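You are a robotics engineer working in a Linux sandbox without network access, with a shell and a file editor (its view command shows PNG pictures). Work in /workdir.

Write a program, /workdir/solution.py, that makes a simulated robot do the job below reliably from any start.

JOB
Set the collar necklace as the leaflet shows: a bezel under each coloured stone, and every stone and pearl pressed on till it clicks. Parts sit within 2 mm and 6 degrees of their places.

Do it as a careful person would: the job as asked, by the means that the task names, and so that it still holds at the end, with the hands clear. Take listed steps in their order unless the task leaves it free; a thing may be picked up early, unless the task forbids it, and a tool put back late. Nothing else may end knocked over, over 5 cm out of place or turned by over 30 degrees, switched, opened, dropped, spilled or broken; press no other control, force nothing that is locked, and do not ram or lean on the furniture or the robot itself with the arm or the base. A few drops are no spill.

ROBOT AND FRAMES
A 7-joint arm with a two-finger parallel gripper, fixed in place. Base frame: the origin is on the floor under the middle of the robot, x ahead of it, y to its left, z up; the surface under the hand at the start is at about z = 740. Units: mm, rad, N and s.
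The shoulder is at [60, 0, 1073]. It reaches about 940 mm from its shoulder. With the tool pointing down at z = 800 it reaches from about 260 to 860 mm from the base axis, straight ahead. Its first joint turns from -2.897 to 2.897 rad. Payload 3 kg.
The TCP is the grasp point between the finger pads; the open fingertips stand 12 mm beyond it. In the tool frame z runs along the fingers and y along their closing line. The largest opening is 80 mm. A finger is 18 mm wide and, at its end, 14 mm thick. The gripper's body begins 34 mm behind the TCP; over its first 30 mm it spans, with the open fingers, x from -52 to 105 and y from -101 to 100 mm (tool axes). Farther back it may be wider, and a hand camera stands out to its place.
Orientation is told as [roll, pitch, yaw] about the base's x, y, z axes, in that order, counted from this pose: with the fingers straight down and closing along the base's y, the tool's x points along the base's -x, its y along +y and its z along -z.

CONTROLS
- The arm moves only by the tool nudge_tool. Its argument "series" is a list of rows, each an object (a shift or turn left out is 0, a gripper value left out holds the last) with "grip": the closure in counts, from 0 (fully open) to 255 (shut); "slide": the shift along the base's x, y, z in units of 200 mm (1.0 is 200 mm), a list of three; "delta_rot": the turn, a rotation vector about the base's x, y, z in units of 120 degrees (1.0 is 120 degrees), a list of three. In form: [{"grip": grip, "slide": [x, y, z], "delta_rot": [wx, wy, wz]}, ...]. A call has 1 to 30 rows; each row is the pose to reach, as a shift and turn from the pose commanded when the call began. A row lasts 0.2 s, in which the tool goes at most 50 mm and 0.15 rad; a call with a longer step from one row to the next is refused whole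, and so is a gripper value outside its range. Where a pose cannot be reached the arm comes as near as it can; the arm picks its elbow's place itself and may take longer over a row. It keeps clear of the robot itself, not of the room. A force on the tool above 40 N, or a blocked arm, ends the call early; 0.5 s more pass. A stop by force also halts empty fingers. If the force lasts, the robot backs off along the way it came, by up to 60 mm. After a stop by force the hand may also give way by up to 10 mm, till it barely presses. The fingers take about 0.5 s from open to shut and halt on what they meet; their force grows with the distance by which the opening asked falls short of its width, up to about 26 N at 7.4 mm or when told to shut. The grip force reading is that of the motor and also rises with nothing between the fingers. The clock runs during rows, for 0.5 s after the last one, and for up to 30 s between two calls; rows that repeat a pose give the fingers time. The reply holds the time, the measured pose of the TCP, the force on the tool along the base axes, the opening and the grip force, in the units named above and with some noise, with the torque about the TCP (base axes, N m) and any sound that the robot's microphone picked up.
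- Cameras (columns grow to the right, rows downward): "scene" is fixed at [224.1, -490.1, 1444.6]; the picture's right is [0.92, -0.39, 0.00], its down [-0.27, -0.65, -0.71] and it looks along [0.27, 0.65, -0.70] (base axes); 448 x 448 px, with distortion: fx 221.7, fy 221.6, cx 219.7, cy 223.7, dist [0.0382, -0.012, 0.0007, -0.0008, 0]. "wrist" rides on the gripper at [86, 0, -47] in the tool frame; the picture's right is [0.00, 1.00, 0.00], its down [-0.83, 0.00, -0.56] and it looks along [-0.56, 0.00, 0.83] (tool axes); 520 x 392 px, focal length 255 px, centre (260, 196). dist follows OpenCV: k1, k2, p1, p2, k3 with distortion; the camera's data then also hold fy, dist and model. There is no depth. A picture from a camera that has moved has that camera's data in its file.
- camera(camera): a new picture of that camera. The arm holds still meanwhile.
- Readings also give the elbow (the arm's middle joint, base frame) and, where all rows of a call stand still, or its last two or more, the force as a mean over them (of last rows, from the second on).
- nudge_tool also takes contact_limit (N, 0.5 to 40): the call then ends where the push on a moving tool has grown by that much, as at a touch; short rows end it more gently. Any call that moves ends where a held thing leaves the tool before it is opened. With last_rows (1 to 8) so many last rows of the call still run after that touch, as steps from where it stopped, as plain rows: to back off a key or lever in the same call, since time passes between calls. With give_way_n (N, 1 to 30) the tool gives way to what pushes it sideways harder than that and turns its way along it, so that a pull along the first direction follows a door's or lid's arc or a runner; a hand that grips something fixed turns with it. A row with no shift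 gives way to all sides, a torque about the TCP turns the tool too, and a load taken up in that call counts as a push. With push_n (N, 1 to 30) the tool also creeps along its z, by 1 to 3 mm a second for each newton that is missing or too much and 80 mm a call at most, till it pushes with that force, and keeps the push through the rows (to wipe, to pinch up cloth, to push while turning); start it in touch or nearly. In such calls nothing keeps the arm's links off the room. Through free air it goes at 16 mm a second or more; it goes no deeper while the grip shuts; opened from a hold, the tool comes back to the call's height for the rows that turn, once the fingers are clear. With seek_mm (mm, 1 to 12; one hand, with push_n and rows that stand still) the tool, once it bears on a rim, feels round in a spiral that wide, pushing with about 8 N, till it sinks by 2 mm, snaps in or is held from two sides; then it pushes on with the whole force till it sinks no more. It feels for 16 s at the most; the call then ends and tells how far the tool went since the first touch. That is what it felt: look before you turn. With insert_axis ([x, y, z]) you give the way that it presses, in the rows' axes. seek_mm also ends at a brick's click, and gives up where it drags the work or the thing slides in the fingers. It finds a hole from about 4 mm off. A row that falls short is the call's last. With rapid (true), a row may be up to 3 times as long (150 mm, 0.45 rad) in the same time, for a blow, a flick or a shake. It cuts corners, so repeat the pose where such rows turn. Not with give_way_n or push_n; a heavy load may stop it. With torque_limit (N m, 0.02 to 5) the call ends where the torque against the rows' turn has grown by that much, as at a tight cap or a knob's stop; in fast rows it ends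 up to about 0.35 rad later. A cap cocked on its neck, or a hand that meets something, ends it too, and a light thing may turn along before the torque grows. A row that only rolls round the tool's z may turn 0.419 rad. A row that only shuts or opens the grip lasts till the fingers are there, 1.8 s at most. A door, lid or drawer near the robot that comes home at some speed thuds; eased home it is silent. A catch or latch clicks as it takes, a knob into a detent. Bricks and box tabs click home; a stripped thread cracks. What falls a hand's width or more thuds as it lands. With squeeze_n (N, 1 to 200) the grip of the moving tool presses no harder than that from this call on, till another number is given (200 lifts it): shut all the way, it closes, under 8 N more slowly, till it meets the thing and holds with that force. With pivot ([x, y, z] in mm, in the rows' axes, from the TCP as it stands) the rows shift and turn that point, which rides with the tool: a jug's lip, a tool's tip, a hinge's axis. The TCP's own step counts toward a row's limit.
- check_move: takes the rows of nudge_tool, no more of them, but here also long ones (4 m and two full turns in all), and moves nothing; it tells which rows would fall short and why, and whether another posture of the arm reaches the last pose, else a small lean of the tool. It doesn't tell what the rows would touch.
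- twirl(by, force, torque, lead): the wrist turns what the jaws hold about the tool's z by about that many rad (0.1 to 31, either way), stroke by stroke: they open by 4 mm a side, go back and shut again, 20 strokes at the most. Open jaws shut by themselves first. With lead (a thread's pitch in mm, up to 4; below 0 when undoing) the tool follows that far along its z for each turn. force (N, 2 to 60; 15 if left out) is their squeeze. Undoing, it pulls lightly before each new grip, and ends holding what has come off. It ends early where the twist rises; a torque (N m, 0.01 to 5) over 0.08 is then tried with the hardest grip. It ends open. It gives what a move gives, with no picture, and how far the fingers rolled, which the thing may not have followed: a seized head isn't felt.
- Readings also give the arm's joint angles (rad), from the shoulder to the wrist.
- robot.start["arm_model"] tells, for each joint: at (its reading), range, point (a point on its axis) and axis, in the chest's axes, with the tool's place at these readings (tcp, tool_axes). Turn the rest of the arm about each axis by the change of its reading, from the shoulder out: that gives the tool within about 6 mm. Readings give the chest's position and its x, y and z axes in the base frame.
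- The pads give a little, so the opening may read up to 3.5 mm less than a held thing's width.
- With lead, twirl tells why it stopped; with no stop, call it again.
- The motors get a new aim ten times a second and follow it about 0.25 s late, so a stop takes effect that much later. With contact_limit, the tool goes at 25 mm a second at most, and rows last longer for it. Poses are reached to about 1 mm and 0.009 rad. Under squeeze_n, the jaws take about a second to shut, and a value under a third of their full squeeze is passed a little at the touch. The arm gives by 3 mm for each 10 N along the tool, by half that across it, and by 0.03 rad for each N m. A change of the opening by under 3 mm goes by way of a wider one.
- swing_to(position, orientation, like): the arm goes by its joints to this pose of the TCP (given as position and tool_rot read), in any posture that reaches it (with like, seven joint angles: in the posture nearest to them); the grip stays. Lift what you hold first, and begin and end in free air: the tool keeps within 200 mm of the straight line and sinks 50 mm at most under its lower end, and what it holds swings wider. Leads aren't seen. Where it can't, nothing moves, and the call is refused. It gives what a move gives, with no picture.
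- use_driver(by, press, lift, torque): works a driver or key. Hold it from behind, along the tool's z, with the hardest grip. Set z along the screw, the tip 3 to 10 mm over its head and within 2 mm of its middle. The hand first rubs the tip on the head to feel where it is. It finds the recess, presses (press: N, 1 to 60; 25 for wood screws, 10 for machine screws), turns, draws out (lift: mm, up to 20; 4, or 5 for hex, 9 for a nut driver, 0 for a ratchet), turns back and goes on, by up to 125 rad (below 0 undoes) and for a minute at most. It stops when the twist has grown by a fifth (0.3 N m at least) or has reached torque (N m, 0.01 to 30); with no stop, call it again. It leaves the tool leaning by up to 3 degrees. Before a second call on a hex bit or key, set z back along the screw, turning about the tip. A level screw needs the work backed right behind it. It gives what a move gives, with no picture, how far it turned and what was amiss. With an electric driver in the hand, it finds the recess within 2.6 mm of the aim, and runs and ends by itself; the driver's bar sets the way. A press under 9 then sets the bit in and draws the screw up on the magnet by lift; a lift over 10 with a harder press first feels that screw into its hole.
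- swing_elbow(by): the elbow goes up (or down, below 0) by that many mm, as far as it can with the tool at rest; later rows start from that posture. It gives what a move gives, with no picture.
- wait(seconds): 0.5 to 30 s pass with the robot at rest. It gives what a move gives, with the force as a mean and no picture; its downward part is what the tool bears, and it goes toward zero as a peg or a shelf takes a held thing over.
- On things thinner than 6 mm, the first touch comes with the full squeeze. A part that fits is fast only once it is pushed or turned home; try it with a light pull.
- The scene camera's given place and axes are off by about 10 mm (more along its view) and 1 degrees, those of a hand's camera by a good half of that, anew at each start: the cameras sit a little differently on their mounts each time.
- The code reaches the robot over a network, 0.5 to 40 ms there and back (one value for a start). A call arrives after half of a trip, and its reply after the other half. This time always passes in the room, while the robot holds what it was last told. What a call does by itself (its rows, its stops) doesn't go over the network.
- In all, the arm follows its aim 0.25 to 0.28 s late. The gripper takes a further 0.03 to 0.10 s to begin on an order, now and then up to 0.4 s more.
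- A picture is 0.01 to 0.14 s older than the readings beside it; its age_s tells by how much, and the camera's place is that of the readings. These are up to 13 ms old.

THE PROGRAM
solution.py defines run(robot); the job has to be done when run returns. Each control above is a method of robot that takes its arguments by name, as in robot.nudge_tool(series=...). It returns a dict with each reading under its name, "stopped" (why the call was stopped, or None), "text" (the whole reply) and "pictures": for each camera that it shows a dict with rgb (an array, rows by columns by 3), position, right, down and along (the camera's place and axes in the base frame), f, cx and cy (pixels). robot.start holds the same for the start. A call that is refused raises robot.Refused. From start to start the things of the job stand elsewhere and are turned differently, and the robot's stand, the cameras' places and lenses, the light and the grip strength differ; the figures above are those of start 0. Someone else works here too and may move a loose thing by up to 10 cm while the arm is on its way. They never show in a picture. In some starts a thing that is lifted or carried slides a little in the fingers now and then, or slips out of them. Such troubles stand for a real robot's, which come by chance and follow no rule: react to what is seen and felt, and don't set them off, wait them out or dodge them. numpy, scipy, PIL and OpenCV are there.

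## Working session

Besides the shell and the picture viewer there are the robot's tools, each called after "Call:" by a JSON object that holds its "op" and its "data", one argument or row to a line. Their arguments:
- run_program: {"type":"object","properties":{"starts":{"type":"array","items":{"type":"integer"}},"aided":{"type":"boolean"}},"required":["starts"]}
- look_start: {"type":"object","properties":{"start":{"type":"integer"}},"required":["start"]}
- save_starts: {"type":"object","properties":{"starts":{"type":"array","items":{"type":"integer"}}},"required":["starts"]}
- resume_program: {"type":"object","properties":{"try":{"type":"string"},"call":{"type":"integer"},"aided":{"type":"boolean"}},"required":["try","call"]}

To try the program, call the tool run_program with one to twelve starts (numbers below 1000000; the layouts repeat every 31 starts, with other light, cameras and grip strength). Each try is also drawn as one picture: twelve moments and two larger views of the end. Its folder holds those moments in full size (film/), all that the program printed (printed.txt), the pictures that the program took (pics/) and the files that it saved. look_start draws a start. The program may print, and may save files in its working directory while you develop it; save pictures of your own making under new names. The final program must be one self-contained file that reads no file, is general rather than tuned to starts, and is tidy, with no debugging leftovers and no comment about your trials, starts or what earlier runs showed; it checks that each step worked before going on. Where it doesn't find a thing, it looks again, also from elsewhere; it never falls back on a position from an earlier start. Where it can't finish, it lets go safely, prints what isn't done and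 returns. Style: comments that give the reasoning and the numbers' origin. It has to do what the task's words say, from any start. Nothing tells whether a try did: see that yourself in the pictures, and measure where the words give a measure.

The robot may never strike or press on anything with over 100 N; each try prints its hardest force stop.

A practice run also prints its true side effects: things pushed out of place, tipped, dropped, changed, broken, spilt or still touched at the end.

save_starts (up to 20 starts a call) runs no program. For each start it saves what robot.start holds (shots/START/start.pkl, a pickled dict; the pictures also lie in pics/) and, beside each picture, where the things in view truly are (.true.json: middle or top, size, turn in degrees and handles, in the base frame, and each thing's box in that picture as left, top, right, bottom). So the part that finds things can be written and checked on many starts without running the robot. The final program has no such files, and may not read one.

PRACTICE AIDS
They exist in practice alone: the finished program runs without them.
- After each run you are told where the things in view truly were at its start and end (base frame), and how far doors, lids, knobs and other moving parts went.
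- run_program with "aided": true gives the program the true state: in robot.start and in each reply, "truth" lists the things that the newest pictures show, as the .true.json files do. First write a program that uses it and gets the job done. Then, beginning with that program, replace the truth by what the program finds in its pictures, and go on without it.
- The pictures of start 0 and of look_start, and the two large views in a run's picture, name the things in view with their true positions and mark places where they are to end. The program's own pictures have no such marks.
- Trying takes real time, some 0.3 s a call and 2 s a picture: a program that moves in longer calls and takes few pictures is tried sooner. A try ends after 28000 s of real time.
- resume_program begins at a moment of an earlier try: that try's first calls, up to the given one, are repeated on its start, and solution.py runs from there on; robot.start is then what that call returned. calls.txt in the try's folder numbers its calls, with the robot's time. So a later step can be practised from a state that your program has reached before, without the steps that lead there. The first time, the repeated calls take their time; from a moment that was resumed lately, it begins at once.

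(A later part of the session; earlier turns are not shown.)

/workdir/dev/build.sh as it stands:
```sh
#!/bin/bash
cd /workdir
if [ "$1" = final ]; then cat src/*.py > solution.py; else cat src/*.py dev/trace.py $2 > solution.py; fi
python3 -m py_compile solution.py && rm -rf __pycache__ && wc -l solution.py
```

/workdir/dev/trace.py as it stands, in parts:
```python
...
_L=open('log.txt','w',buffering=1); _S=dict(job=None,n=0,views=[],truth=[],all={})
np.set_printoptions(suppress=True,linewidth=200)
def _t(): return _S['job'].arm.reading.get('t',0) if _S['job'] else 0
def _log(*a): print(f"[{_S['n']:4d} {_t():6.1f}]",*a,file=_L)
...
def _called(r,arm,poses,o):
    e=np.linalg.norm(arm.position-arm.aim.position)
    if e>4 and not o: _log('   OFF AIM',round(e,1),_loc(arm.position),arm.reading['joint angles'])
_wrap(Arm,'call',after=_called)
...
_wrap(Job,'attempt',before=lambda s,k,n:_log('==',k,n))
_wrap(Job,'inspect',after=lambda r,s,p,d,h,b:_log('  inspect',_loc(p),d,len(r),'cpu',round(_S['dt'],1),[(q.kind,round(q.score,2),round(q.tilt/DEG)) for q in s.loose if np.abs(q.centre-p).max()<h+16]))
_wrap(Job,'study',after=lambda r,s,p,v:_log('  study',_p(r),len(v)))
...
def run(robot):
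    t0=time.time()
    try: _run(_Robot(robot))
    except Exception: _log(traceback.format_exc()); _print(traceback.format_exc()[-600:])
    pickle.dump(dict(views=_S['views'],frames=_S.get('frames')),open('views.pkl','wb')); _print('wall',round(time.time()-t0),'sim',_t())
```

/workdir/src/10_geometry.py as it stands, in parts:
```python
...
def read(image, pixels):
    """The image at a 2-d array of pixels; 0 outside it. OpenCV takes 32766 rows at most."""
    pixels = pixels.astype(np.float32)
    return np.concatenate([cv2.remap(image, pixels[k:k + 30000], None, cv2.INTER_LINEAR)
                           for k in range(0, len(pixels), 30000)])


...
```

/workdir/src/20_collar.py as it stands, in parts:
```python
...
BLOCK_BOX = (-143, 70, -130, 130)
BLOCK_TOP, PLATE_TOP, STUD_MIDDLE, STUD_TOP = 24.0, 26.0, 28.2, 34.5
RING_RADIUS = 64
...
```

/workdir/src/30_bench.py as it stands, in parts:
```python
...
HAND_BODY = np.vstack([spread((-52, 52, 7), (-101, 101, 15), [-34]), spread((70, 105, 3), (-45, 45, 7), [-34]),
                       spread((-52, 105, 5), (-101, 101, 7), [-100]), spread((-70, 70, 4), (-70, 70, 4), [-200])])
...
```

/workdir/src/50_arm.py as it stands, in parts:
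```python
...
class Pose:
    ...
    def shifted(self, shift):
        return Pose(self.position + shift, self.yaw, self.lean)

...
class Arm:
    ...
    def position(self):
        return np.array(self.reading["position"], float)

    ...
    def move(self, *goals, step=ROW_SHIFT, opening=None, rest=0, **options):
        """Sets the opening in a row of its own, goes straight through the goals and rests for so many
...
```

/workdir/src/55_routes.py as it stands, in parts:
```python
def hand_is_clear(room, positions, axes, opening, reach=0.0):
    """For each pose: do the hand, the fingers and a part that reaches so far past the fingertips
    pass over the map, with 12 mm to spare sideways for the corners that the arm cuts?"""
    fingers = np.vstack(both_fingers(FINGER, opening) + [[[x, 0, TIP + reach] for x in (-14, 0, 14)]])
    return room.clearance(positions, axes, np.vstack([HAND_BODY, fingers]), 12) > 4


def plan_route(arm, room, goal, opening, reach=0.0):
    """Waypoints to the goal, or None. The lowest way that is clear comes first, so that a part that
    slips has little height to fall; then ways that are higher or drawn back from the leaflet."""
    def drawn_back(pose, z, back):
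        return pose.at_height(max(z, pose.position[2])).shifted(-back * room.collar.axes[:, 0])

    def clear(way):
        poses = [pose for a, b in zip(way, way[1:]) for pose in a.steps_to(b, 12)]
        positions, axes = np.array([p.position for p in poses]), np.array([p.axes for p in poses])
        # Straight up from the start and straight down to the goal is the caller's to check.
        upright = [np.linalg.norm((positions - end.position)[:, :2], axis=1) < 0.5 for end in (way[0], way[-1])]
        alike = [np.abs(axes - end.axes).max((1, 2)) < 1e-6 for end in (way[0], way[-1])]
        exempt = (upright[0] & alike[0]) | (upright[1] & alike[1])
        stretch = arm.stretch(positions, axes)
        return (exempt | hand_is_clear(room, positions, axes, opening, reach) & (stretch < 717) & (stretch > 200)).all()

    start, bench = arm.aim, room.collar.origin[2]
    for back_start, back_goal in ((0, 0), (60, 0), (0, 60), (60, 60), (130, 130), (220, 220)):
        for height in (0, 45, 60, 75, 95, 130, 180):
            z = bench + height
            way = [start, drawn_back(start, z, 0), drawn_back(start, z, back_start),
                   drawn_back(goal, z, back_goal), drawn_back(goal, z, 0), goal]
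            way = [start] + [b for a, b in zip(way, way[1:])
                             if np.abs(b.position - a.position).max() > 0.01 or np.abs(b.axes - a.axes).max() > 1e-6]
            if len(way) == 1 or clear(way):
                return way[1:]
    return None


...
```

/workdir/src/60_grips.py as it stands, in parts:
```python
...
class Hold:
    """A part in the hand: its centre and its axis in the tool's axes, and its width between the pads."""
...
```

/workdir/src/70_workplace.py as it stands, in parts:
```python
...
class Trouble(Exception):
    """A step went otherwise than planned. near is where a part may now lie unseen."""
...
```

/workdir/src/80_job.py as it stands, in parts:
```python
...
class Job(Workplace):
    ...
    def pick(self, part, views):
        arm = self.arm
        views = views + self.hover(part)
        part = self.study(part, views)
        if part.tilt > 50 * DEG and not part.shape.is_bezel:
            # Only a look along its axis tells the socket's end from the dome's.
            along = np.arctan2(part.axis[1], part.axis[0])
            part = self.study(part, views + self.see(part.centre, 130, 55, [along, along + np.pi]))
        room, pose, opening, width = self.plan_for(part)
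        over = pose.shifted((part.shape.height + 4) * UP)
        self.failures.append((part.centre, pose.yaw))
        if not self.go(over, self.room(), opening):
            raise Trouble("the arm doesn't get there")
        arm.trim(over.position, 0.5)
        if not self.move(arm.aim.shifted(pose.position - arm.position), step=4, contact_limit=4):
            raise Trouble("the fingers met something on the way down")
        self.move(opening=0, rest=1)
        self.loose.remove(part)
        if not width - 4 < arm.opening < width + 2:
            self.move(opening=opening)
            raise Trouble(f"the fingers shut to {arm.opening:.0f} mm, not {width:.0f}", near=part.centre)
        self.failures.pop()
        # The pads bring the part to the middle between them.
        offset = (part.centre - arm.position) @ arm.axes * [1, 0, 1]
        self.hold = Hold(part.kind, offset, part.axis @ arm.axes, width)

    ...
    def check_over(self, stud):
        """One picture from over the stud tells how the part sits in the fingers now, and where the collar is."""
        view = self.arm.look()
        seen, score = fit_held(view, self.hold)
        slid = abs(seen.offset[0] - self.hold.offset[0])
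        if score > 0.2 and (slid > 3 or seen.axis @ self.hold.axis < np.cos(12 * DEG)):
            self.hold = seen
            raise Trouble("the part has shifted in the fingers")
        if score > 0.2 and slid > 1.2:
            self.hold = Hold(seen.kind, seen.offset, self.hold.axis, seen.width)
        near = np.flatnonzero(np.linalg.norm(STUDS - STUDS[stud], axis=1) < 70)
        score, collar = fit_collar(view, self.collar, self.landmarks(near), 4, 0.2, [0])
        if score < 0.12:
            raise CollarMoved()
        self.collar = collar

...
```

View /workdir/runs/010_start7/film.png

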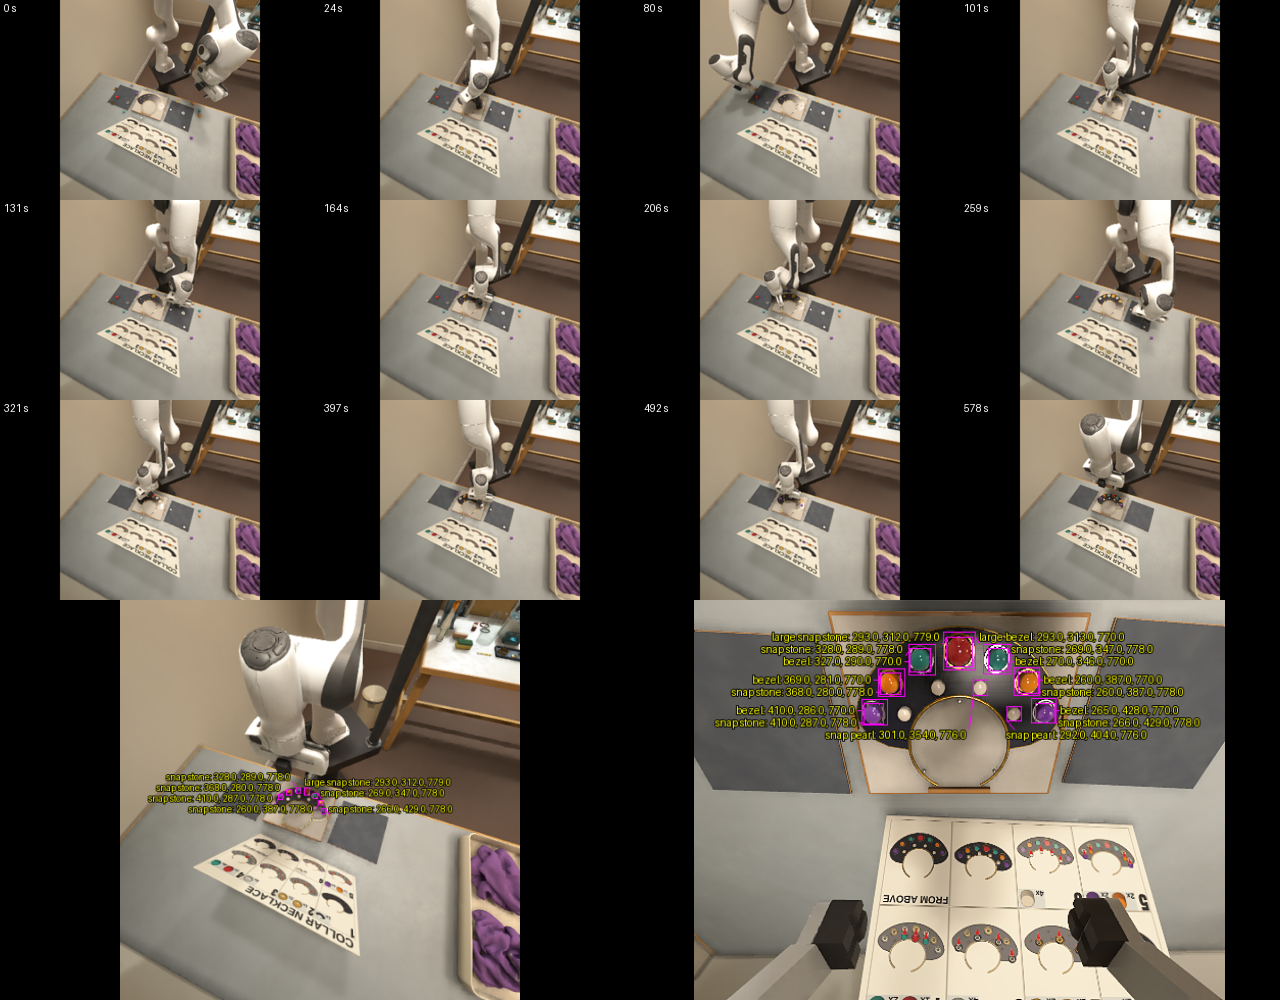

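```bash
cd /workdir && cat > dev/sub.py <<'E'
import os; os.chdir('/workdir')
def sub(f,a,b):
    import glob
    f=f if '/' in f else glob.glob(f'src/{f}*')[0]
    s=open(f).read(); assert s.count(a)==1,(f,a,s.count(a)); open(f,'w').write(s.replace(a,b))
E
python3 - <<'E'
exec(open('/workdir/dev/sub.py').read())
sub('dev/trace.py',"after=lambda r,s,p,d,h,b:_log('  inspect'","after=lambda r,s,p,d,h,*b,**k:_log('  inspect'")
sub('dev/trace.py',"np.set_printoptions(suppress=True,linewidth=200)","np.set_printoptions(suppress=True,linewidth=200,legacy='1.25')")
sub('dev/trace.py',"    e=np.linalg.norm(arm.position-arm.aim.position)\n    if e>4 and","    _S.setdefault('calls',[]).append(dict(n=_S['n'],t=_t(),aim=arm.aim.position,yaw=arm.aim.yaw,lean=arm.aim.lean,pos=arm.position,axes=arm.axes,rows=np.array([p.position for p in poses]),o=o,stopped=arm.reading['stopped'],q=arm.reading['joint angles'],by=[f.name for f in traceback.extract_stack() if f.name not in('w','_called','move','travel')][-2:]))\n    e=np.linalg.norm(arm.position-arm.aim.position)\n    if e>6 and")
sub('dev/trace.py',"frames=_S.get('frames'))","frames=_S.get('frames'),calls=_S.get('calls'))")
sub('20',"24.0, 26.0, 28.2, 34.5","24.0, 26.0, 28.8, 34.5")
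sub('55',"np.vstack([HAND_BODY, fingers]), 12) > 4","np.vstack([HAND_BODY, fingers]), 12) > 7")
sub('55',"(0, 45, 60, 75, 95, 130, 180)","(0, 45, 55, 65, 75, 95, 130, 180)")
sub('80','''        if not self.move(arm.aim.shifted(pose.position - arm.position), step=4, contact_limit=4):
            raise Trouble("the fingers met something on the way down")
''','''        # A touch at the very end is only the ground, which the fingertips were to pass by 1 mm.
        self.move(arm.aim.shifted(pose.position - arm.position), step=4, contact_limit=4)
        if arm.reading["stopped"] and arm.position[2] > pose.position[2] + 1.5:
            raise Trouble("the fingers met something on the way down")
''')
sub('80','''        if score > 0.2 and slid > 1.2:
            self.hold = Hold(seen.kind, seen.offset, self.hold.axis, seen.width)
''','')
E
dev/build.sh
```

```text
1624 solution.py
```

Call:
{"op": "run_program", "data": {
  "starts": [0,1,2,3,4,5,6,8,9,12,14,15],
  "aided": true
}}

```text
start 0: the program ran to its end; ended at 614 s after 413 calls; force stops 0; side effects: none; picture: runs/011_start0/film.png
truly, at the start (base frame, mm): bezel middle [637.0, 100.0, 744.0], turned 79.0 degrees; bezel middle [571.0, 175.0, 750.0], turned 33.0 degrees; large bezel middle [474.0, 173.0, 750.0], turned 26.0 degrees; bezel middle [642.0, 290.0, 748.0], turned 47.0 degrees; bezel middle [127.0, 471.0, 744.0], turned 114.0 degrees; bezel middle [543.0, 113.0, 750.0], turned 51.0 degrees; snap stone middle [302.0, 619.0, 755.0], turned -64.0 degrees; large snap stone middle [385.0, 177.0, 749.0], turned 15.0 degrees; snap stone middle [690.0, 142.0, 749.0], turned 110.0 degrees; snap stone middle [330.0, 256.0, 749.0], turned -107.0 degrees; snap pearl middle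 [487.0, 279.0, 748.0], turned -26.0 degrees; collar necklace middle [381.0, 401.0, 769.0], turned -45.0 degrees; setting block middle [382.0, 403.0, 756.0], turned -45.0 degrees; leaflet middle [513.0, 656.0, 873.0], turned -55.0 degrees; bead board middle [184.0, 594.0, 743.0], turned -45.0 degrees; bead board middle [573.0, 205.0, 743.0], turned -45.0 degrees
truly, at the end (base frame, mm): bezel middle [364.0, 324.0, 770.0], turned 80.0 degrees; bezel middle [405.0, 316.0, 770.0], turned 33.0 degrees; bezel middle [301.0, 464.0, 770.0], turned 133.0 degrees; large bezel middle [329.0, 348.0, 770.0], turned 25.0 degrees; bezel middle [305.0, 382.0, 770.0], turned -33.0 degrees; bezel middle [296.0, 423.0, 770.0], turned 116.0 degrees; bezel middle [446.0, 322.0, 770.0], turned 7.0 degrees; snap stone middle [445.0, 322.0, 778.0], turned -129.0 degrees; snap stone middle [404.0, 315.0, 778.0], turned -108.0 degrees; snap stone middle [363.0, 324.0, 778.0], turned -103.0 degrees; large snap stone middle [328.0, 347.0, 779.0], turned 12.0 degrees; snap stone middle [305.0, 382.0, 778.0], turned 111.0 degrees; snap stone middle [295.0, 422.0, 778.0], turned -35.0 degrees; snap stone middle [301.0, 464.0, 778.0], turned -101.0 degrees; snap pearl middle [370.0, 356.0, 776.0], turned -32.0 degrees; snap pearl middle [420.0, 348.0, 776.0], turned 171.0 degrees
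truly, parts that move: white carton back bottom flap turns from 90 (shut) to 0 (open) degrees: 0 at the start, 0 to 0 on the way, 0 at the end; white carton front bottom flap turns from 90 (shut) to 0 (open) degrees: 0 at the start, 0 to 0 on the way, 0 at the end; white carton left bottom flap turns from 90 (shut) to 0 (open) degrees: 0 at the start, 0 to 0 on the way, 0 at the end
silver bezel for stud 0: the part has shifted in the fingers
teal stone for stud 2: the arm doesn't get there
The last look doesn't confirm the teal stone on stud 4.
18 of 18 parts are set.
wall 1204 sim 614.0

start 1: the program ran to its end; ended at 576 s after 384 calls; force stops 0; side effects: none; picture: runs/011_start1/film.png
truly, at the start (base frame, mm): bezel middle [604.0, -60.0, 749.0], turned 79.0 degrees; bezel middle [383.0, 398.0, 747.0], turned 133.0 degrees; large bezel middle [603.0, -322.0, 744.0], turned 88.0 degrees; bezel middle [365.0, -178.0, 744.0], turned 39.0 degrees; bezel middle [572.0, 291.0, 750.0], turned 9.0 degrees; bezel middle [641.0, -239.0, 744.0], turned 96.0 degrees; snap stone middle [652.0, 388.0, 749.0], turned -172.0 degrees; snap stone middle [605.0, 558.0, 749.0], turned 100.0 degrees; snap stone middle [593.0, 391.0, 755.0], turned -73.0 degrees; large snap stone middle [368.0, -252.0, 749.0], turned 58.0 degrees; snap stone middle [480.0, -187.0, 755.0], turned -175.0 degrees; snap stone middle [657.0, 534.0, 749.0], turned -96.0 degrees; snap stone middle [539.0, -185.0, 755.0], turned -70.0 degrees; snap pearl middle [553.0, -67.0, 753.0], turned -108.0 degrees; snap pearl middle [383.0, 329.0, 747.0], turned -46.0 degrees; snap pearl middle [420.0, 545.0, 747.0], turned 48.0 degrees
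truly, at the end (base frame, mm): bezel middle [436.0, 155.0, 770.0], turned -56.0 degrees; bezel middle [458.0, 191.0, 770.0], turned 64.0 degrees; bezel middle [493.0, 13.0, 770.0], turned 74.0 degrees; large bezel middle [428.0, 114.0, 770.0], turned 48.0 degrees; bezel middle [436.0, 74.0, 770.0], turned 118.0 degrees; bezel middle [459.0, 38.0, 770.0], turned 10.0 degrees; bezel middle [492.0, 215.0, 770.0], turned 126.0 degrees; snap stone middle [491.0, 216.0, 778.0], turned -172.0 degrees; snap stone middle [458.0, 38.0, 778.0], turned 100.0 degrees; snap stone middle [435.0, 155.0, 778.0], turned -33.0 degrees; large snap stone middle [428.0, 114.0, 779.0], turned 59.0 degrees; snap stone middle [436.0, 73.0, 778.0], turned 148.0 degrees; snap stone middle [458.0, 191.0, 778.0], turned -86.0 degrees; snap stone middle [492.0, 13.0, 778.0], turned -72.0 degrees; snap pearl middle [464.0, 91.0, 776.0], turned -108.0 degrees; snap pearl middle [493.0, 50.0, 776.0], turned 4.0 degrees
The last look doesn't confirm the orange stone on stud 1.
18 of 18 parts are set.
wall 1130 sim 575.9

start 2: the program ran to its end; ended at 611 s after 413 calls; force stops 0; side effects: none; picture: runs/011_start2/film.png
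truly, at the start (base frame, mm): bezel middle [436.0, 229.0, 744.0], turned -134.0 degrees; bezel middle [496.0, 153.0, 744.0], turned 48.0 degrees; bezel middle [277.0, 800.0, 744.0], turned 60.0 degrees; large bezel middle [586.0, 155.0, 750.0], turned -23.0 degrees; bezel middle [604.0, 85.0, 747.0], turned 22.0 degrees; bezel middle [145.0, 523.0, 744.0], turned 19.0 degrees; bezel middle [843.0, 244.0, 744.0], turned -23.0 degrees; snap stone middle [221.0, 630.0, 755.0], turned -79.0 degrees; snap stone middle [337.0, 585.0, 752.0], turned 95.0 degrees; snap stone middle [317.0, 758.0, 749.0], turned -108.0 degrees; large snap stone middle [795.0, 131.0, 749.0], turned 159.0 degrees; snap stone middle [684.0, 173.0, 755.0], turned 25.0 degrees; snap stone middle [261.0, 697.0, 755.0], turned -176.0 degrees; snap stone middle [634.0, 422.0, 749.0], turned -21.0 degrees; snap pearl middle [635.0, 259.0, 753.0], turned -55.0 degrees; snap pearl middle [114.0, 612.0, 753.0], turned -151.0 degrees
truly, at the end (base frame, mm): bezel middle [480.0, 358.0, 770.0], turned 176.0 degrees; bezel middle [330.0, 459.0, 770.0], turned 47.0 degrees; bezel middle [337.0, 500.0, 770.0], turned 29.0 degrees; large bezel middle [363.0, 383.0, 770.0], turned -116.0 degrees; bezel middle [399.0, 360.0, 770.0], turned 73.0 degrees; bezel middle [439.0, 352.0, 770.0], turned 19.0 degrees; bezel middle [340.0, 418.0, 770.0], turned -105.0 degrees; snap stone middle [480.0, 357.0, 778.0], turned -78.0 degrees; snap stone middle [439.0, 351.0, 778.0], turned 97.0 degrees; snap stone middle [398.0, 360.0, 778.0], turned -147.0 degrees; large snap stone middle [364.0, 383.0, 779.0], turned 157.0 degrees; snap stone middle [340.0, 417.0, 778.0], turned 55.0 degrees; snap stone middle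 [330.0, 458.0, 778.0], turned -162.0 degrees; snap stone middle [336.0, 499.0, 778.0], turned -27.0 degrees; snap pearl middle [405.0, 392.0, 776.0], turned -58.0 degrees; snap pearl middle [372.0, 425.0, 776.0], turned -150.0 degrees
purple stone for stud 6: this grip leaves no room at the stud
The last look doesn't confirm the red stone on stud 3.
The last look doesn't confirm the purple stone on stud 6.
18 of 18 parts are set.
wall 1184 sim 611.3

start 3: the program ran to its end; ended at 726 s after 480 calls; force stops 0; side effects: none; picture: runs/011_start3/film.png
truly, at the start (base frame, mm): bezel middle [722.0, -184.0, 750.0], turned -102.0 degrees; bezel middle [619.0, 348.0, 750.0], turned -145.0 degrees; bezel middle [757.0, -127.0, 750.0], turned -154.0 degrees; bezel middle [685.0, 456.0, 747.0], turned 88.0 degrees; bezel middle [806.0, -236.0, 749.0], turned -136.0 degrees; snap stone middle [674.0, 364.0, 755.0], turned -160.0 degrees; snap stone middle [593.0, 227.0, 751.0], turned 0.0 degrees; snap stone middle [863.0, 292.0, 749.0], turned 126.0 degrees; large snap stone middle [550.0, -204.0, 749.0], turned 142.0 degrees; snap stone middle [681.0, -111.0, 755.0], turned 61.0 degrees; snap stone middle [712.0, 344.0, 755.0], turned -113.0 degrees; snap pearl middle [785.0, 374.0, 753.0], turned 63.0 degrees; snap pearl middle [800.0, 242.0, 753.0], turned -99.0 degrees; snap pearl middle [568.0, 267.0, 747.0], turned -96.0 degrees; bead board middle [700.0, 340.0, 743.0], turned -90.0 degrees; collar necklace middle [703.0, 65.0, 769.0], turned -90.0 degrees
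truly, at the end (base frame, mm): bezel middle [635.0, 104.0, 770.0], turned -86.0 degrees; bezel middle [659.0, -12.0, 770.0], turned -102.0 degrees; bezel middle [693.0, -37.0, 770.0], turned 166.0 degrees; large bezel middle [628.0, 64.0, 770.0], turned -119.0 degrees; bezel middle [636.0, 22.0, 770.0], turned -72.0 degrees; bezel middle [658.0, 140.0, 770.0], turned 30.0 degrees; bezel middle [692.0, 166.0, 770.0], turned -89.0 degrees; snap stone middle [692.0, -37.0, 778.0], turned -159.0 degrees; snap stone middle [659.0, -12.0, 778.0], turned -11.0 degrees; snap stone middle [635.0, 105.0, 778.0], turned 87.0 degrees; large snap stone middle [628.0, 64.0, 779.0], turned 143.0 degrees; snap stone middle [636.0, 23.0, 778.0], turned 21.0 degrees; snap stone middle [657.0, 140.0, 778.0], turned -102.0 degrees; snap stone middle [691.0, 165.0, 778.0], turned 175.0 degrees; snap pearl middle [692.0, 129.0, 776.0], turned 177.0 degrees; snap pearl middle [663.0, 87.0, 776.0], turned 87.0 degrees
truly, parts that move: white carton back bottom flap turns from 90 (shut) to 0 (open) degrees: 0 at the start, 0 to 0 on the way, 0 at the end; white carton front bottom flap turns from 90 (shut) to 0 (open) degrees: 0 at the start, 0 to 0 on the way, 0 at the end; white carton left bottom flap turns from 90 (shut) to 0 (open) degrees: 0 at the start, 0 to 0 on the way, 0 at the end
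gold bezel for stud 5: it is not where it was seen
gold bezel for stud 5: it is not where it was seen
silver bezel for stud 4: the part has shifted in the fingers
The last look doesn't confirm the teal stone on stud 2.
The last look doesn't confirm the teal stone on stud 4.
18 of 18 parts are set.
wall 1314 sim 726.0

start 4: the program ran to its end; ended at 708 s after 461 calls; force stops 0; side effects: none; picture: runs/011_start4/film.png
truly, at the start (base frame, mm): bezel middle [631.0, -298.0, 744.0], turned 106.0 degrees; bezel middle [650.0, -56.0, 749.0], turned -85.0 degrees; bezel middle [714.0, 397.0, 744.0], turned 151.0 degrees; large bezel middle [450.0, -319.0, 744.0], turned 105.0 degrees; bezel middle [682.0, -244.0, 744.0], turned 22.0 degrees; bezel middle [601.0, 485.0, 750.0], turned 11.0 degrees; bezel middle [487.0, -87.0, 750.0], turned -15.0 degrees; snap stone middle [438.0, 298.0, 752.0], turned -40.0 degrees; snap stone middle [456.0, 556.0, 749.0], turned 143.0 degrees; snap stone middle [719.0, 464.0, 749.0], turned 131.0 degrees; large snap stone middle [694.0, -101.0, 749.0], turned 3.0 degrees; snap stone middle [497.0, 321.0, 755.0], turned -101.0 degrees; snap stone middle [699.0, -312.0, 749.0], turned -10.0 degrees; snap pearl middle [610.0, -184.0, 753.0], turned 115.0 degrees; snap pearl middle [434.0, 519.0, 747.0], turned 168.0 degrees; snap pearl middle [694.0, 521.0, 747.0], turned 91.0 degrees
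truly, at the end (base frame, mm): bezel middle [486.0, 72.0, 770.0], turned 92.0 degrees; bezel middle [509.0, 38.0, 770.0], turned -84.0 degrees; bezel middle [541.0, 215.0, 770.0], turned -139.0 degrees; large bezel middle [478.0, 113.0, 770.0], turned 19.0 degrees; bezel middle [486.0, 155.0, 770.0], turned -57.0 degrees; bezel middle [508.0, 191.0, 770.0], turned 9.0 degrees; bezel middle [543.0, 13.0, 770.0], turned -64.0 degrees; snap stone middle [543.0, 13.0, 778.0], turned -37.0 degrees; snap stone middle [507.0, 190.0, 778.0], turned 153.0 degrees; snap stone middle [486.0, 73.0, 778.0], turned 92.0 degrees; large snap stone middle [478.0, 114.0, 779.0], turned 3.0 degrees; snap stone middle [485.0, 155.0, 778.0], turned -83.0 degrees; snap stone middle [509.0, 38.0, 778.0], turned -150.0 degrees; snap stone middle [541.0, 215.0, 778.0], turned 2.0 degrees; snap pearl middle [514.0, 91.0, 776.0], turned 115.0 degrees; snap pearl middle [513.0, 137.0, 776.0], turned 167.0 degrees
purple stone for stud 6: the part slipped out of the fingers
purple stone for stud 6: it doesn't go on
The last look doesn't confirm the red stone on stud 3.
The last look doesn't confirm the orange stone on stud 1.
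18 of 18 parts are set.
wall 1428 sim 708.2

start 5: the program ran to its end; ended at 731 s after 479 calls; force stops 0; side effects: none; picture: runs/011_start5/film.png
truly, at the start (base frame, mm): bezel middle [636.0, 214.0, 750.0], turned 72.0 degrees; bezel middle [797.0, 278.0, 748.0], turned -56.0 degrees; bezel middle [96.0, 710.0, 744.0], turned -142.0 degrees; large bezel middle [719.0, 173.0, 750.0], turned -168.0 degrees; bezel middle [746.0, 81.0, 744.0], turned -52.0 degrees; bezel middle [168.0, 578.0, 744.0], turned 111.0 degrees; bezel middle [805.0, 346.0, 744.0], turned -113.0 degrees; snap stone middle [404.0, 736.0, 749.0], turned 51.0 degrees; snap stone middle [232.0, 803.0, 749.0], turned -94.0 degrees; snap stone middle [413.0, 669.0, 749.0], turned 166.0 degrees; large snap stone middle [525.0, 227.0, 751.0], turned -70.0 degrees; snap stone middle [682.0, 235.0, 755.0], turned -136.0 degrees; snap stone middle [381.0, 639.0, 755.0], turned -1.0 degrees; snap stone middle [882.0, 253.0, 749.0], turned -121.0 degrees; snap pearl middle [597.0, 144.0, 747.0], turned 130.0 degrees; snap pearl middle [129.0, 682.0, 747.0], turned 130.0 degrees
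truly, at the end (base frame, mm): bezel middle [551.0, 358.0, 770.0], turned 22.0 degrees; bezel middle [402.0, 459.0, 770.0], turned -46.0 degrees; bezel middle [408.0, 499.0, 770.0], turned -62.0 degrees; large bezel middle [435.0, 384.0, 770.0], turned -169.0 degrees; bezel middle [411.0, 418.0, 770.0], turned -133.0 degrees; bezel middle [510.0, 352.0, 770.0], turned 113.0 degrees; bezel middle [470.0, 360.0, 770.0], turned -33.0 degrees; snap stone middle [551.0, 357.0, 778.0], turned 49.0 degrees; snap stone middle [401.0, 458.0, 778.0], turned -86.0 degrees; snap stone middle [469.0, 360.0, 778.0], turned 155.0 degrees; large snap stone middle [434.0, 383.0, 779.0], turned -67.0 degrees; snap stone middle [411.0, 417.0, 778.0], turned -95.0 degrees; snap stone middle [510.0, 351.0, 778.0], turned 2.0 degrees; snap stone middle [407.0, 499.0, 778.0], turned -122.0 degrees; snap pearl middle [476.0, 392.0, 776.0], turned 127.0 degrees; snap pearl middle [443.0, 425.0, 776.0], turned 101.0 degrees
gold bezel for stud 5: the fingers shut to 36 mm, not 28
18 of 18 parts are set.
wall 1362 sim 730.9

start 6: the program ran to its end; ended at 757 s after 483 calls; force stops 0; side effects: none; picture: runs/011_start6/film.png
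truly, at the start (base frame, mm): bezel middle [405.0, 319.0, 748.0], turned 168.0 degrees; bezel middle [471.0, 215.0, 744.0], turned 113.0 degrees; bezel middle [92.0, 829.0, 744.0], turned 124.0 degrees; large bezel middle [600.0, 357.0, 750.0], turned 151.0 degrees; bezel middle [557.0, 293.0, 750.0], turned 31.0 degrees; bezel middle [129.0, 661.0, 750.0], turned -166.0 degrees; bezel middle [497.0, 363.0, 750.0], turned 108.0 degrees; snap stone middle [294.0, 787.0, 749.0], turned -155.0 degrees; snap stone middle [157.0, 776.0, 755.0], turned -83.0 degrees; snap stone middle [267.0, 678.0, 755.0], turned 116.0 degrees; large snap stone middle [630.0, 249.0, 753.0], turned -21.0 degrees; snap stone middle [552.0, 453.0, 755.0], turned 169.0 degrees; snap stone middle [220.0, 847.0, 749.0], turned 52.0 degrees; snap stone middle [523.0, 326.0, 755.0], turned 106.0 degrees; snap pearl middle [534.0, 181.0, 747.0], turned -50.0 degrees; snap pearl middle [6.0, 698.0, 753.0], turned -28.0 degrees
truly, at the end (base frame, mm): bezel middle [410.0, 428.0, 770.0], turned 137.0 degrees; bezel middle [260.0, 528.0, 770.0], turned 118.0 degrees; bezel middle [266.0, 570.0, 770.0], turned 162.0 degrees; large bezel middle [294.0, 454.0, 770.0], turned 152.0 degrees; bezel middle [269.0, 488.0, 770.0], turned -19.0 degrees; bezel middle [368.0, 422.0, 770.0], turned -167.0 degrees; bezel middle [327.0, 431.0, 770.0], turned 160.0 degrees; snap stone middle [410.0, 428.0, 778.0], turned -173.0 degrees; snap stone middle [369.0, 422.0, 778.0], turned -90.0 degrees; snap stone middle [269.0, 488.0, 778.0], turned 58.0 degrees; large snap stone middle [293.0, 453.0, 779.0], turned -13.0 degrees; snap stone middle [328.0, 430.0, 778.0], turned 159.0 degrees; snap stone middle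 [260.0, 528.0, 778.0], turned 62.0 degrees; snap stone middle [266.0, 570.0, 778.0], turned 108.0 degrees; snap pearl middle [335.0, 462.0, 776.0], turned -15.0 degrees; snap pearl middle [292.0, 545.0, 776.0], turned -90.0 degrees
gold bezel for stud 5: the part has shifted in the fingers
orange stone for stud 5: the part has shifted in the fingers
pearl for stud 10: the part slipped out of the fingers
The last look doesn't confirm the red stone on stud 3.
The last look doesn't confirm the orange stone on stud 1.
18 of 18 parts are set.
wall 1404 sim 756.7

start 8: the program ran to its end; ended at 1662 s after 848 calls; force stops 0; side effects: none; picture: runs/011_start8/film.png
truly, at the start (base frame, mm): bezel middle [638.0, -59.0, 750.0], turned -55.0 degrees; bezel middle [721.0, -64.0, 750.0], turned 113.0 degrees; bezel middle [711.0, 378.0, 748.0], turned 162.0 degrees; large bezel middle [709.0, -267.0, 747.0], turned 77.0 degrees; bezel middle [682.0, -320.0, 744.0], turned 173.0 degrees; bezel middle [775.0, 422.0, 744.0], turned -46.0 degrees; bezel middle [532.0, -204.0, 750.0], turned 163.0 degrees; snap stone middle [467.0, 391.0, 749.0], turned -81.0 degrees; snap stone middle [687.0, 492.0, 755.0], turned -21.0 degrees; snap stone middle [547.0, 449.0, 755.0], turned -113.0 degrees; large snap stone middle [558.0, -319.0, 749.0], turned 63.0 degrees; snap stone middle [649.0, -128.0, 755.0], turned 93.0 degrees; snap stone middle [727.0, 540.0, 749.0], turned -164.0 degrees; snap stone middle [481.0, -125.0, 749.0], turned -96.0 degrees; snap pearl middle [478.0, -75.0, 747.0], turned 36.0 degrees; snap pearl middle [567.0, 332.0, 753.0], turned -32.0 degrees
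truly, at the end (base frame, mm): bezel middle [537.0, 73.0, 770.0], turned -103.0 degrees; bezel middle [559.0, 38.0, 770.0], turned 112.0 degrees; bezel middle [593.0, 14.0, 770.0], turned 109.0 degrees; large bezel middle [528.0, 115.0, 770.0], turned 78.0 degrees; bezel middle [591.0, 216.0, 770.0], turned -90.0 degrees; bezel middle [775.0, 422.0, 744.0], turned -46.0 degrees; bezel middle [535.0, 154.0, 770.0], turned 96.0 degrees; snap stone middle [591.0, 216.0, 778.0], turned -79.0 degrees; snap stone middle [558.0, 38.0, 778.0], turned -31.0 degrees; snap stone middle [535.0, 155.0, 778.0], turned -82.0 degrees; large snap stone middle [528.0, 114.0, 779.0], turned 67.0 degrees; snap stone middle [536.0, 73.0, 778.0], turned 53.0 degrees; snap stone middle [727.0, 540.0, 749.0], turned -164.0 degrees; snap stone middle [592.0, 13.0, 778.0], turned -97.0 degrees; snap pearl middle [564.0, 91.0, 776.0], turned 36.0 degrees; snap pearl middle [593.0, 50.0, 776.0], turned 6.0 degrees
gold bezel for stud 5: it is not where it was seen
gold bezel for stud 5: it is not where it was seen
gold bezel for stud 5: it is not where it was seen
gold bezel for stud 5: it is not where it was seen
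gold bezel for stud 5: it is not where it was seen
gold bezel for stud 5: it is not where it was seen
gold bezel for stud 5: it is not where it was seen
gold bezel for stud 5: it is not where it was seen
gold bezel for stud 5: it is not where it was seen
gold bezel for stud 5: it is not where it was seen
gold bezel for stud 5: it is not where it was seen
gold bezel for stud 5: it is not where it was seen
silver bezel for stud 6: the part slipped out of the fingers
Not done: gold bezel on stud 5.
The last look doesn't confirm the teal stone on stud 2.
Not done: orange stone on stud 5.
16 of 18 parts are set.
wall 2937 sim 1662.0

start 9: the program ran to its end; ended at 551 s after 375 calls; force stops 0; side effects: none; picture: runs/011_start9/film.png
truly, at the start (base frame, mm): bezel middle [695.0, 203.0, 750.0], turned 54.0 degrees; bezel middle [508.0, 262.0, 750.0], turned -111.0 degrees; bezel middle [196.0, 454.0, 749.0], turned -139.0 degrees; large bezel middle [713.0, 278.0, 744.0], turned -28.0 degrees; bezel middle [546.0, 221.0, 750.0], turned -55.0 degrees; bezel middle [271.0, 724.0, 744.0], turned -94.0 degrees; bezel middle [786.0, 236.0, 744.0], turned 171.0 degrees; snap stone middle [222.0, 694.0, 755.0], turned -56.0 degrees; snap stone middle [174.0, 407.0, 749.0], turned 139.0 degrees; snap stone middle [86.0, 721.0, 749.0], turned -32.0 degrees; large snap stone middle [589.0, 76.0, 755.0], turned -60.0 degrees; snap stone middle [569.0, 286.0, 755.0], turned 34.0 degrees; snap stone middle [108.0, 531.0, 755.0], turned -26.0 degrees; snap stone middle [608.0, 329.0, 752.0], turned -130.0 degrees; snap pearl middle [484.0, 149.0, 753.0], turned -35.0 degrees; snap pearl middle [134.0, 629.0, 753.0], turned 120.0 degrees
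truly, at the end (base frame, mm): bezel middle [305.0, 382.0, 770.0], turned -27.0 degrees; bezel middle [404.0, 316.0, 770.0], turned -110.0 degrees; bezel middle [445.0, 323.0, 770.0], turned 173.0 degrees; large bezel middle [329.0, 348.0, 770.0], turned -117.0 degrees; bezel middle [363.0, 325.0, 770.0], turned 23.0 degrees; bezel middle [295.0, 423.0, 770.0], turned -57.0 degrees; bezel middle [301.0, 465.0, 770.0], turned -128.0 degrees; snap stone middle [301.0, 464.0, 778.0], turned -56.0 degrees; snap stone middle [404.0, 315.0, 778.0], turned 130.0 degrees; snap stone middle [304.0, 382.0, 778.0], turned 16.0 degrees; large snap stone middle [328.0, 348.0, 779.0], turned -61.0 degrees; snap stone middle [363.0, 324.0, 778.0], turned -5.0 degrees; snap stone middle [295.0, 423.0, 778.0], turned 5.0 degrees; snap stone middle [445.0, 322.0, 778.0], turned -135.0 degrees; snap pearl middle [370.0, 357.0, 776.0], turned -34.0 degrees; snap pearl middle [328.0, 439.0, 776.0], turned 70.0 degrees
18 of 18 parts are set.
wall 1108 sim 550.5

start 12: the program ran to its end; ended at 924 s after 607 calls; force stops 0; side effects: none; picture: runs/011_start12/film.png
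truly, at the start (base frame, mm): bezel middle [641.0, 387.0, 744.0], turned -126.0 degrees; bezel middle [748.0, 312.0, 744.0], turned -28.0 degrees; bezel middle [299.0, 749.0, 744.0], turned -75.0 degrees; large bezel middle [472.0, 211.0, 747.0], turned 128.0 degrees; bezel middle [693.0, 259.0, 750.0], turned 72.0 degrees; bezel middle [83.0, 648.0, 748.0], turned -170.0 degrees; bezel middle [759.0, 205.0, 744.0], turned 127.0 degrees; snap stone middle [137.0, 666.0, 755.0], turned 138.0 degrees; snap stone middle [197.0, 726.0, 755.0], turned 129.0 degrees; snap stone middle [182.0, 627.0, 755.0], turned -175.0 degrees; large snap stone middle [665.0, 198.0, 755.0], turned -2.0 degrees; snap stone middle [376.0, 276.0, 749.0], turned -60.0 degrees; snap stone middle [83.0, 573.0, 749.0], turned -100.0 degrees; snap stone middle [724.0, 79.0, 749.0], turned 156.0 degrees; snap pearl middle [597.0, 355.0, 753.0], turned 117.0 degrees; snap pearl middle [352.0, 716.0, 747.0], turned 100.0 degrees
truly, at the end (base frame, mm): bezel middle [608.0, 444.0, 744.0], turned -126.0 degrees; bezel middle [330.0, 458.0, 770.0], turned -25.0 degrees; bezel middle [340.0, 418.0, 770.0], turned -155.0 degrees; large bezel middle [364.0, 383.0, 770.0], turned 98.0 degrees; bezel middle [481.0, 357.0, 770.0], turned 23.0 degrees; bezel middle [439.0, 351.0, 770.0], turned 110.0 degrees; bezel middle [398.0, 360.0, 770.0], turned 36.0 degrees; snap stone middle [480.0, 357.0, 778.0], turned 138.0 degrees; snap stone middle [439.0, 351.0, 778.0], turned 129.0 degrees; snap stone middle [340.0, 417.0, 778.0], turned -144.0 degrees; large snap stone middle [364.0, 383.0, 779.0], turned -1.0 degrees; snap stone middle [398.0, 360.0, 778.0], turned -100.0 degrees; snap stone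 middle [330.0, 458.0, 778.0], turned -89.0 degrees; snap pearl middle [455.0, 384.0, 776.0], turned 167.0 degrees; snap pearl middle [372.0, 425.0, 776.0], turned 153.0 degrees; snap pearl middle [363.0, 474.0, 776.0], turned -92.0 degrees
silver bezel for stud 0: it is no longer there
silver bezel for stud 0: there is no room for the fingers
silver bezel for stud 6: there is no room for the fingers
orange stone for stud 1: the part slipped out of the fingers
pearl for stud 9: the arm doesn't get there
pearl for stud 10: it is not where it was seen
pearl for stud 10: it is not where it was seen
pearl for stud 10: it is not where it was seen
Not done: silver bezel on stud 6.
Not done: purple stone on stud 6.
16 of 18 parts are set.
wall 1700 sim 923.8

start 14: the program ran to its end; ended at 657 s after 442 calls; force stops 0; side effects: none; picture: runs/011_start14/film.png
truly, at the start (base frame, mm): bezel middle [638.0, 127.0, 748.0], turned 83.0 degrees; bezel middle [678.0, 424.0, 744.0], turned 180.0 degrees; bezel middle [282.0, 792.0, 750.0], turned 33.0 degrees; large bezel middle [653.0, 245.0, 750.0], turned 27.0 degrees; bezel middle [716.0, 326.0, 750.0], turned 162.0 degrees; bezel middle [72.0, 687.0, 744.0], turned 23.0 degrees; bezel middle [569.0, 209.0, 750.0], turned -41.0 degrees; snap stone middle [161.0, 771.0, 749.0], turned 8.0 degrees; snap stone middle [226.0, 481.0, 749.0], turned -101.0 degrees; snap stone middle [547.0, 571.0, 749.0], turned -128.0 degrees; large snap stone middle [783.0, 202.0, 749.0], turned -146.0 degrees; snap stone middle [790.0, 290.0, 751.0], turned -64.0 degrees; snap stone middle [357.0, 698.0, 755.0], turned 54.0 degrees; snap stone middle [449.0, 279.0, 749.0], turned 80.0 degrees; snap pearl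 middle [733.0, 163.0, 747.0], turned -21.0 degrees; collar necklace middle [451.0, 472.0, 769.0], turned -45.0 degrees
truly, at the end (base frame, mm): bezel middle [375.0, 453.0, 770.0], turned -9.0 degrees; bezel middle [474.0, 387.0, 770.0], turned -178.0 degrees; bezel middle [371.0, 535.0, 770.0], turned 84.0 degrees; large bezel middle [399.0, 419.0, 770.0], turned 28.0 degrees; bezel middle [433.0, 396.0, 770.0], turned -115.0 degrees; bezel middle [365.0, 494.0, 770.0], turned 23.0 degrees; bezel middle [516.0, 393.0, 770.0], turned -91.0 degrees; snap stone middle [372.0, 535.0, 778.0], turned 36.0 degrees; snap stone middle [474.0, 386.0, 778.0], turned -111.0 degrees; snap stone middle [433.0, 395.0, 778.0], turned -172.0 degrees; large snap stone middle [399.0, 419.0, 779.0], turned -143.0 degrees; snap stone middle [375.0, 453.0, 778.0], turned -25.0 degrees; snap stone middle [366.0, 494.0, 778.0], turned 97.0 degrees; snap stone middle [516.0, 393.0, 778.0], turned 81.0 degrees; snap pearl middle [398.0, 510.0, 776.0], turned -72.0 degrees; snap pearl middle [407.0, 460.0, 776.0], turned -132.0 degrees
silver bezel for stud 2: it is no longer there
orange stone for stud 5: it doesn't go on
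The last look doesn't confirm the pearl on stud 9.
18 of 18 parts are set.
wall 1208 sim 656.6

start 15: the program ran to its end; ended at 835 s after 556 calls; force stops 0; side effects: none; picture: runs/011_start15/film.png
truly, at the start (base frame, mm): bezel middle [817.0, 346.0, 744.0], turned 73.0 degrees; bezel middle [691.0, 420.0, 744.0], turned -135.0 degrees; bezel middle [104.0, 626.0, 744.0], turned 62.0 degrees; large bezel middle [725.0, 347.0, 749.0], turned 57.0 degrees; bezel middle [757.0, 159.0, 744.0], turned 8.0 degrees; bezel middle [76.0, 692.0, 744.0], turned 48.0 degrees; bezel middle [618.0, 403.0, 748.0], turned -87.0 degrees; snap stone middle [266.0, 519.0, 752.0], turned -17.0 degrees; snap stone middle [278.0, 764.0, 755.0], turned 35.0 degrees; snap stone middle [337.0, 653.0, 755.0], turned 83.0 degrees; large snap stone middle [704.0, 223.0, 755.0], turned -78.0 degrees; snap stone middle [688.0, 308.0, 755.0], turned 71.0 degrees; snap stone middle [347.0, 780.0, 749.0], turned 65.0 degrees; snap stone middle [485.0, 233.0, 749.0], turned 168.0 degrees; snap pearl middle [525.0, 325.0, 747.0], turned 58.0 degrees; bead board middle [643.0, 276.0, 743.0], turned -45.0 degrees
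truly, at the end (base frame, mm): bezel middle [434.0, 396.0, 770.0], turned 152.0 degrees; bezel middle [475.0, 387.0, 770.0], turned -135.0 degrees; bezel middle [376.0, 453.0, 770.0], turned -17.0 degrees; large bezel middle [400.0, 419.0, 770.0], turned -1.0 degrees; bezel middle [373.0, 535.0, 770.0], turned 59.0 degrees; bezel middle [366.0, 494.0, 770.0], turned 80.0 degrees; bezel middle [515.0, 393.0, 770.0], turned -75.0 degrees; snap stone middle [516.0, 393.0, 778.0], turned -22.0 degrees; snap stone middle [474.0, 386.0, 778.0], turned 35.0 degrees; snap stone middle [434.0, 395.0, 778.0], turned 51.0 degrees; large snap stone middle [399.0, 418.0, 779.0], turned -78.0 degrees; snap stone middle [375.0, 453.0, 778.0], turned 3.0 degrees; snap stone middle [366.0, 494.0, 778.0], turned 76.0 degrees; snap stone middle [372.0, 535.0, 778.0], turned 168.0 degrees; snap pearl middle [398.0, 510.0, 776.0], turned -30.0 degrees; snap pearl middle [440.0, 427.0, 776.0], turned -101.0 degrees
red stone for stud 3: the arm doesn't get to the stud
pearl for stud 10: there is no room for the fingers
The last look doesn't confirm the red stone on stud 3.
The last look doesn't confirm the purple stone on stud 6.
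18 of 18 parts are set.
wall 1477 sim 835.5
```

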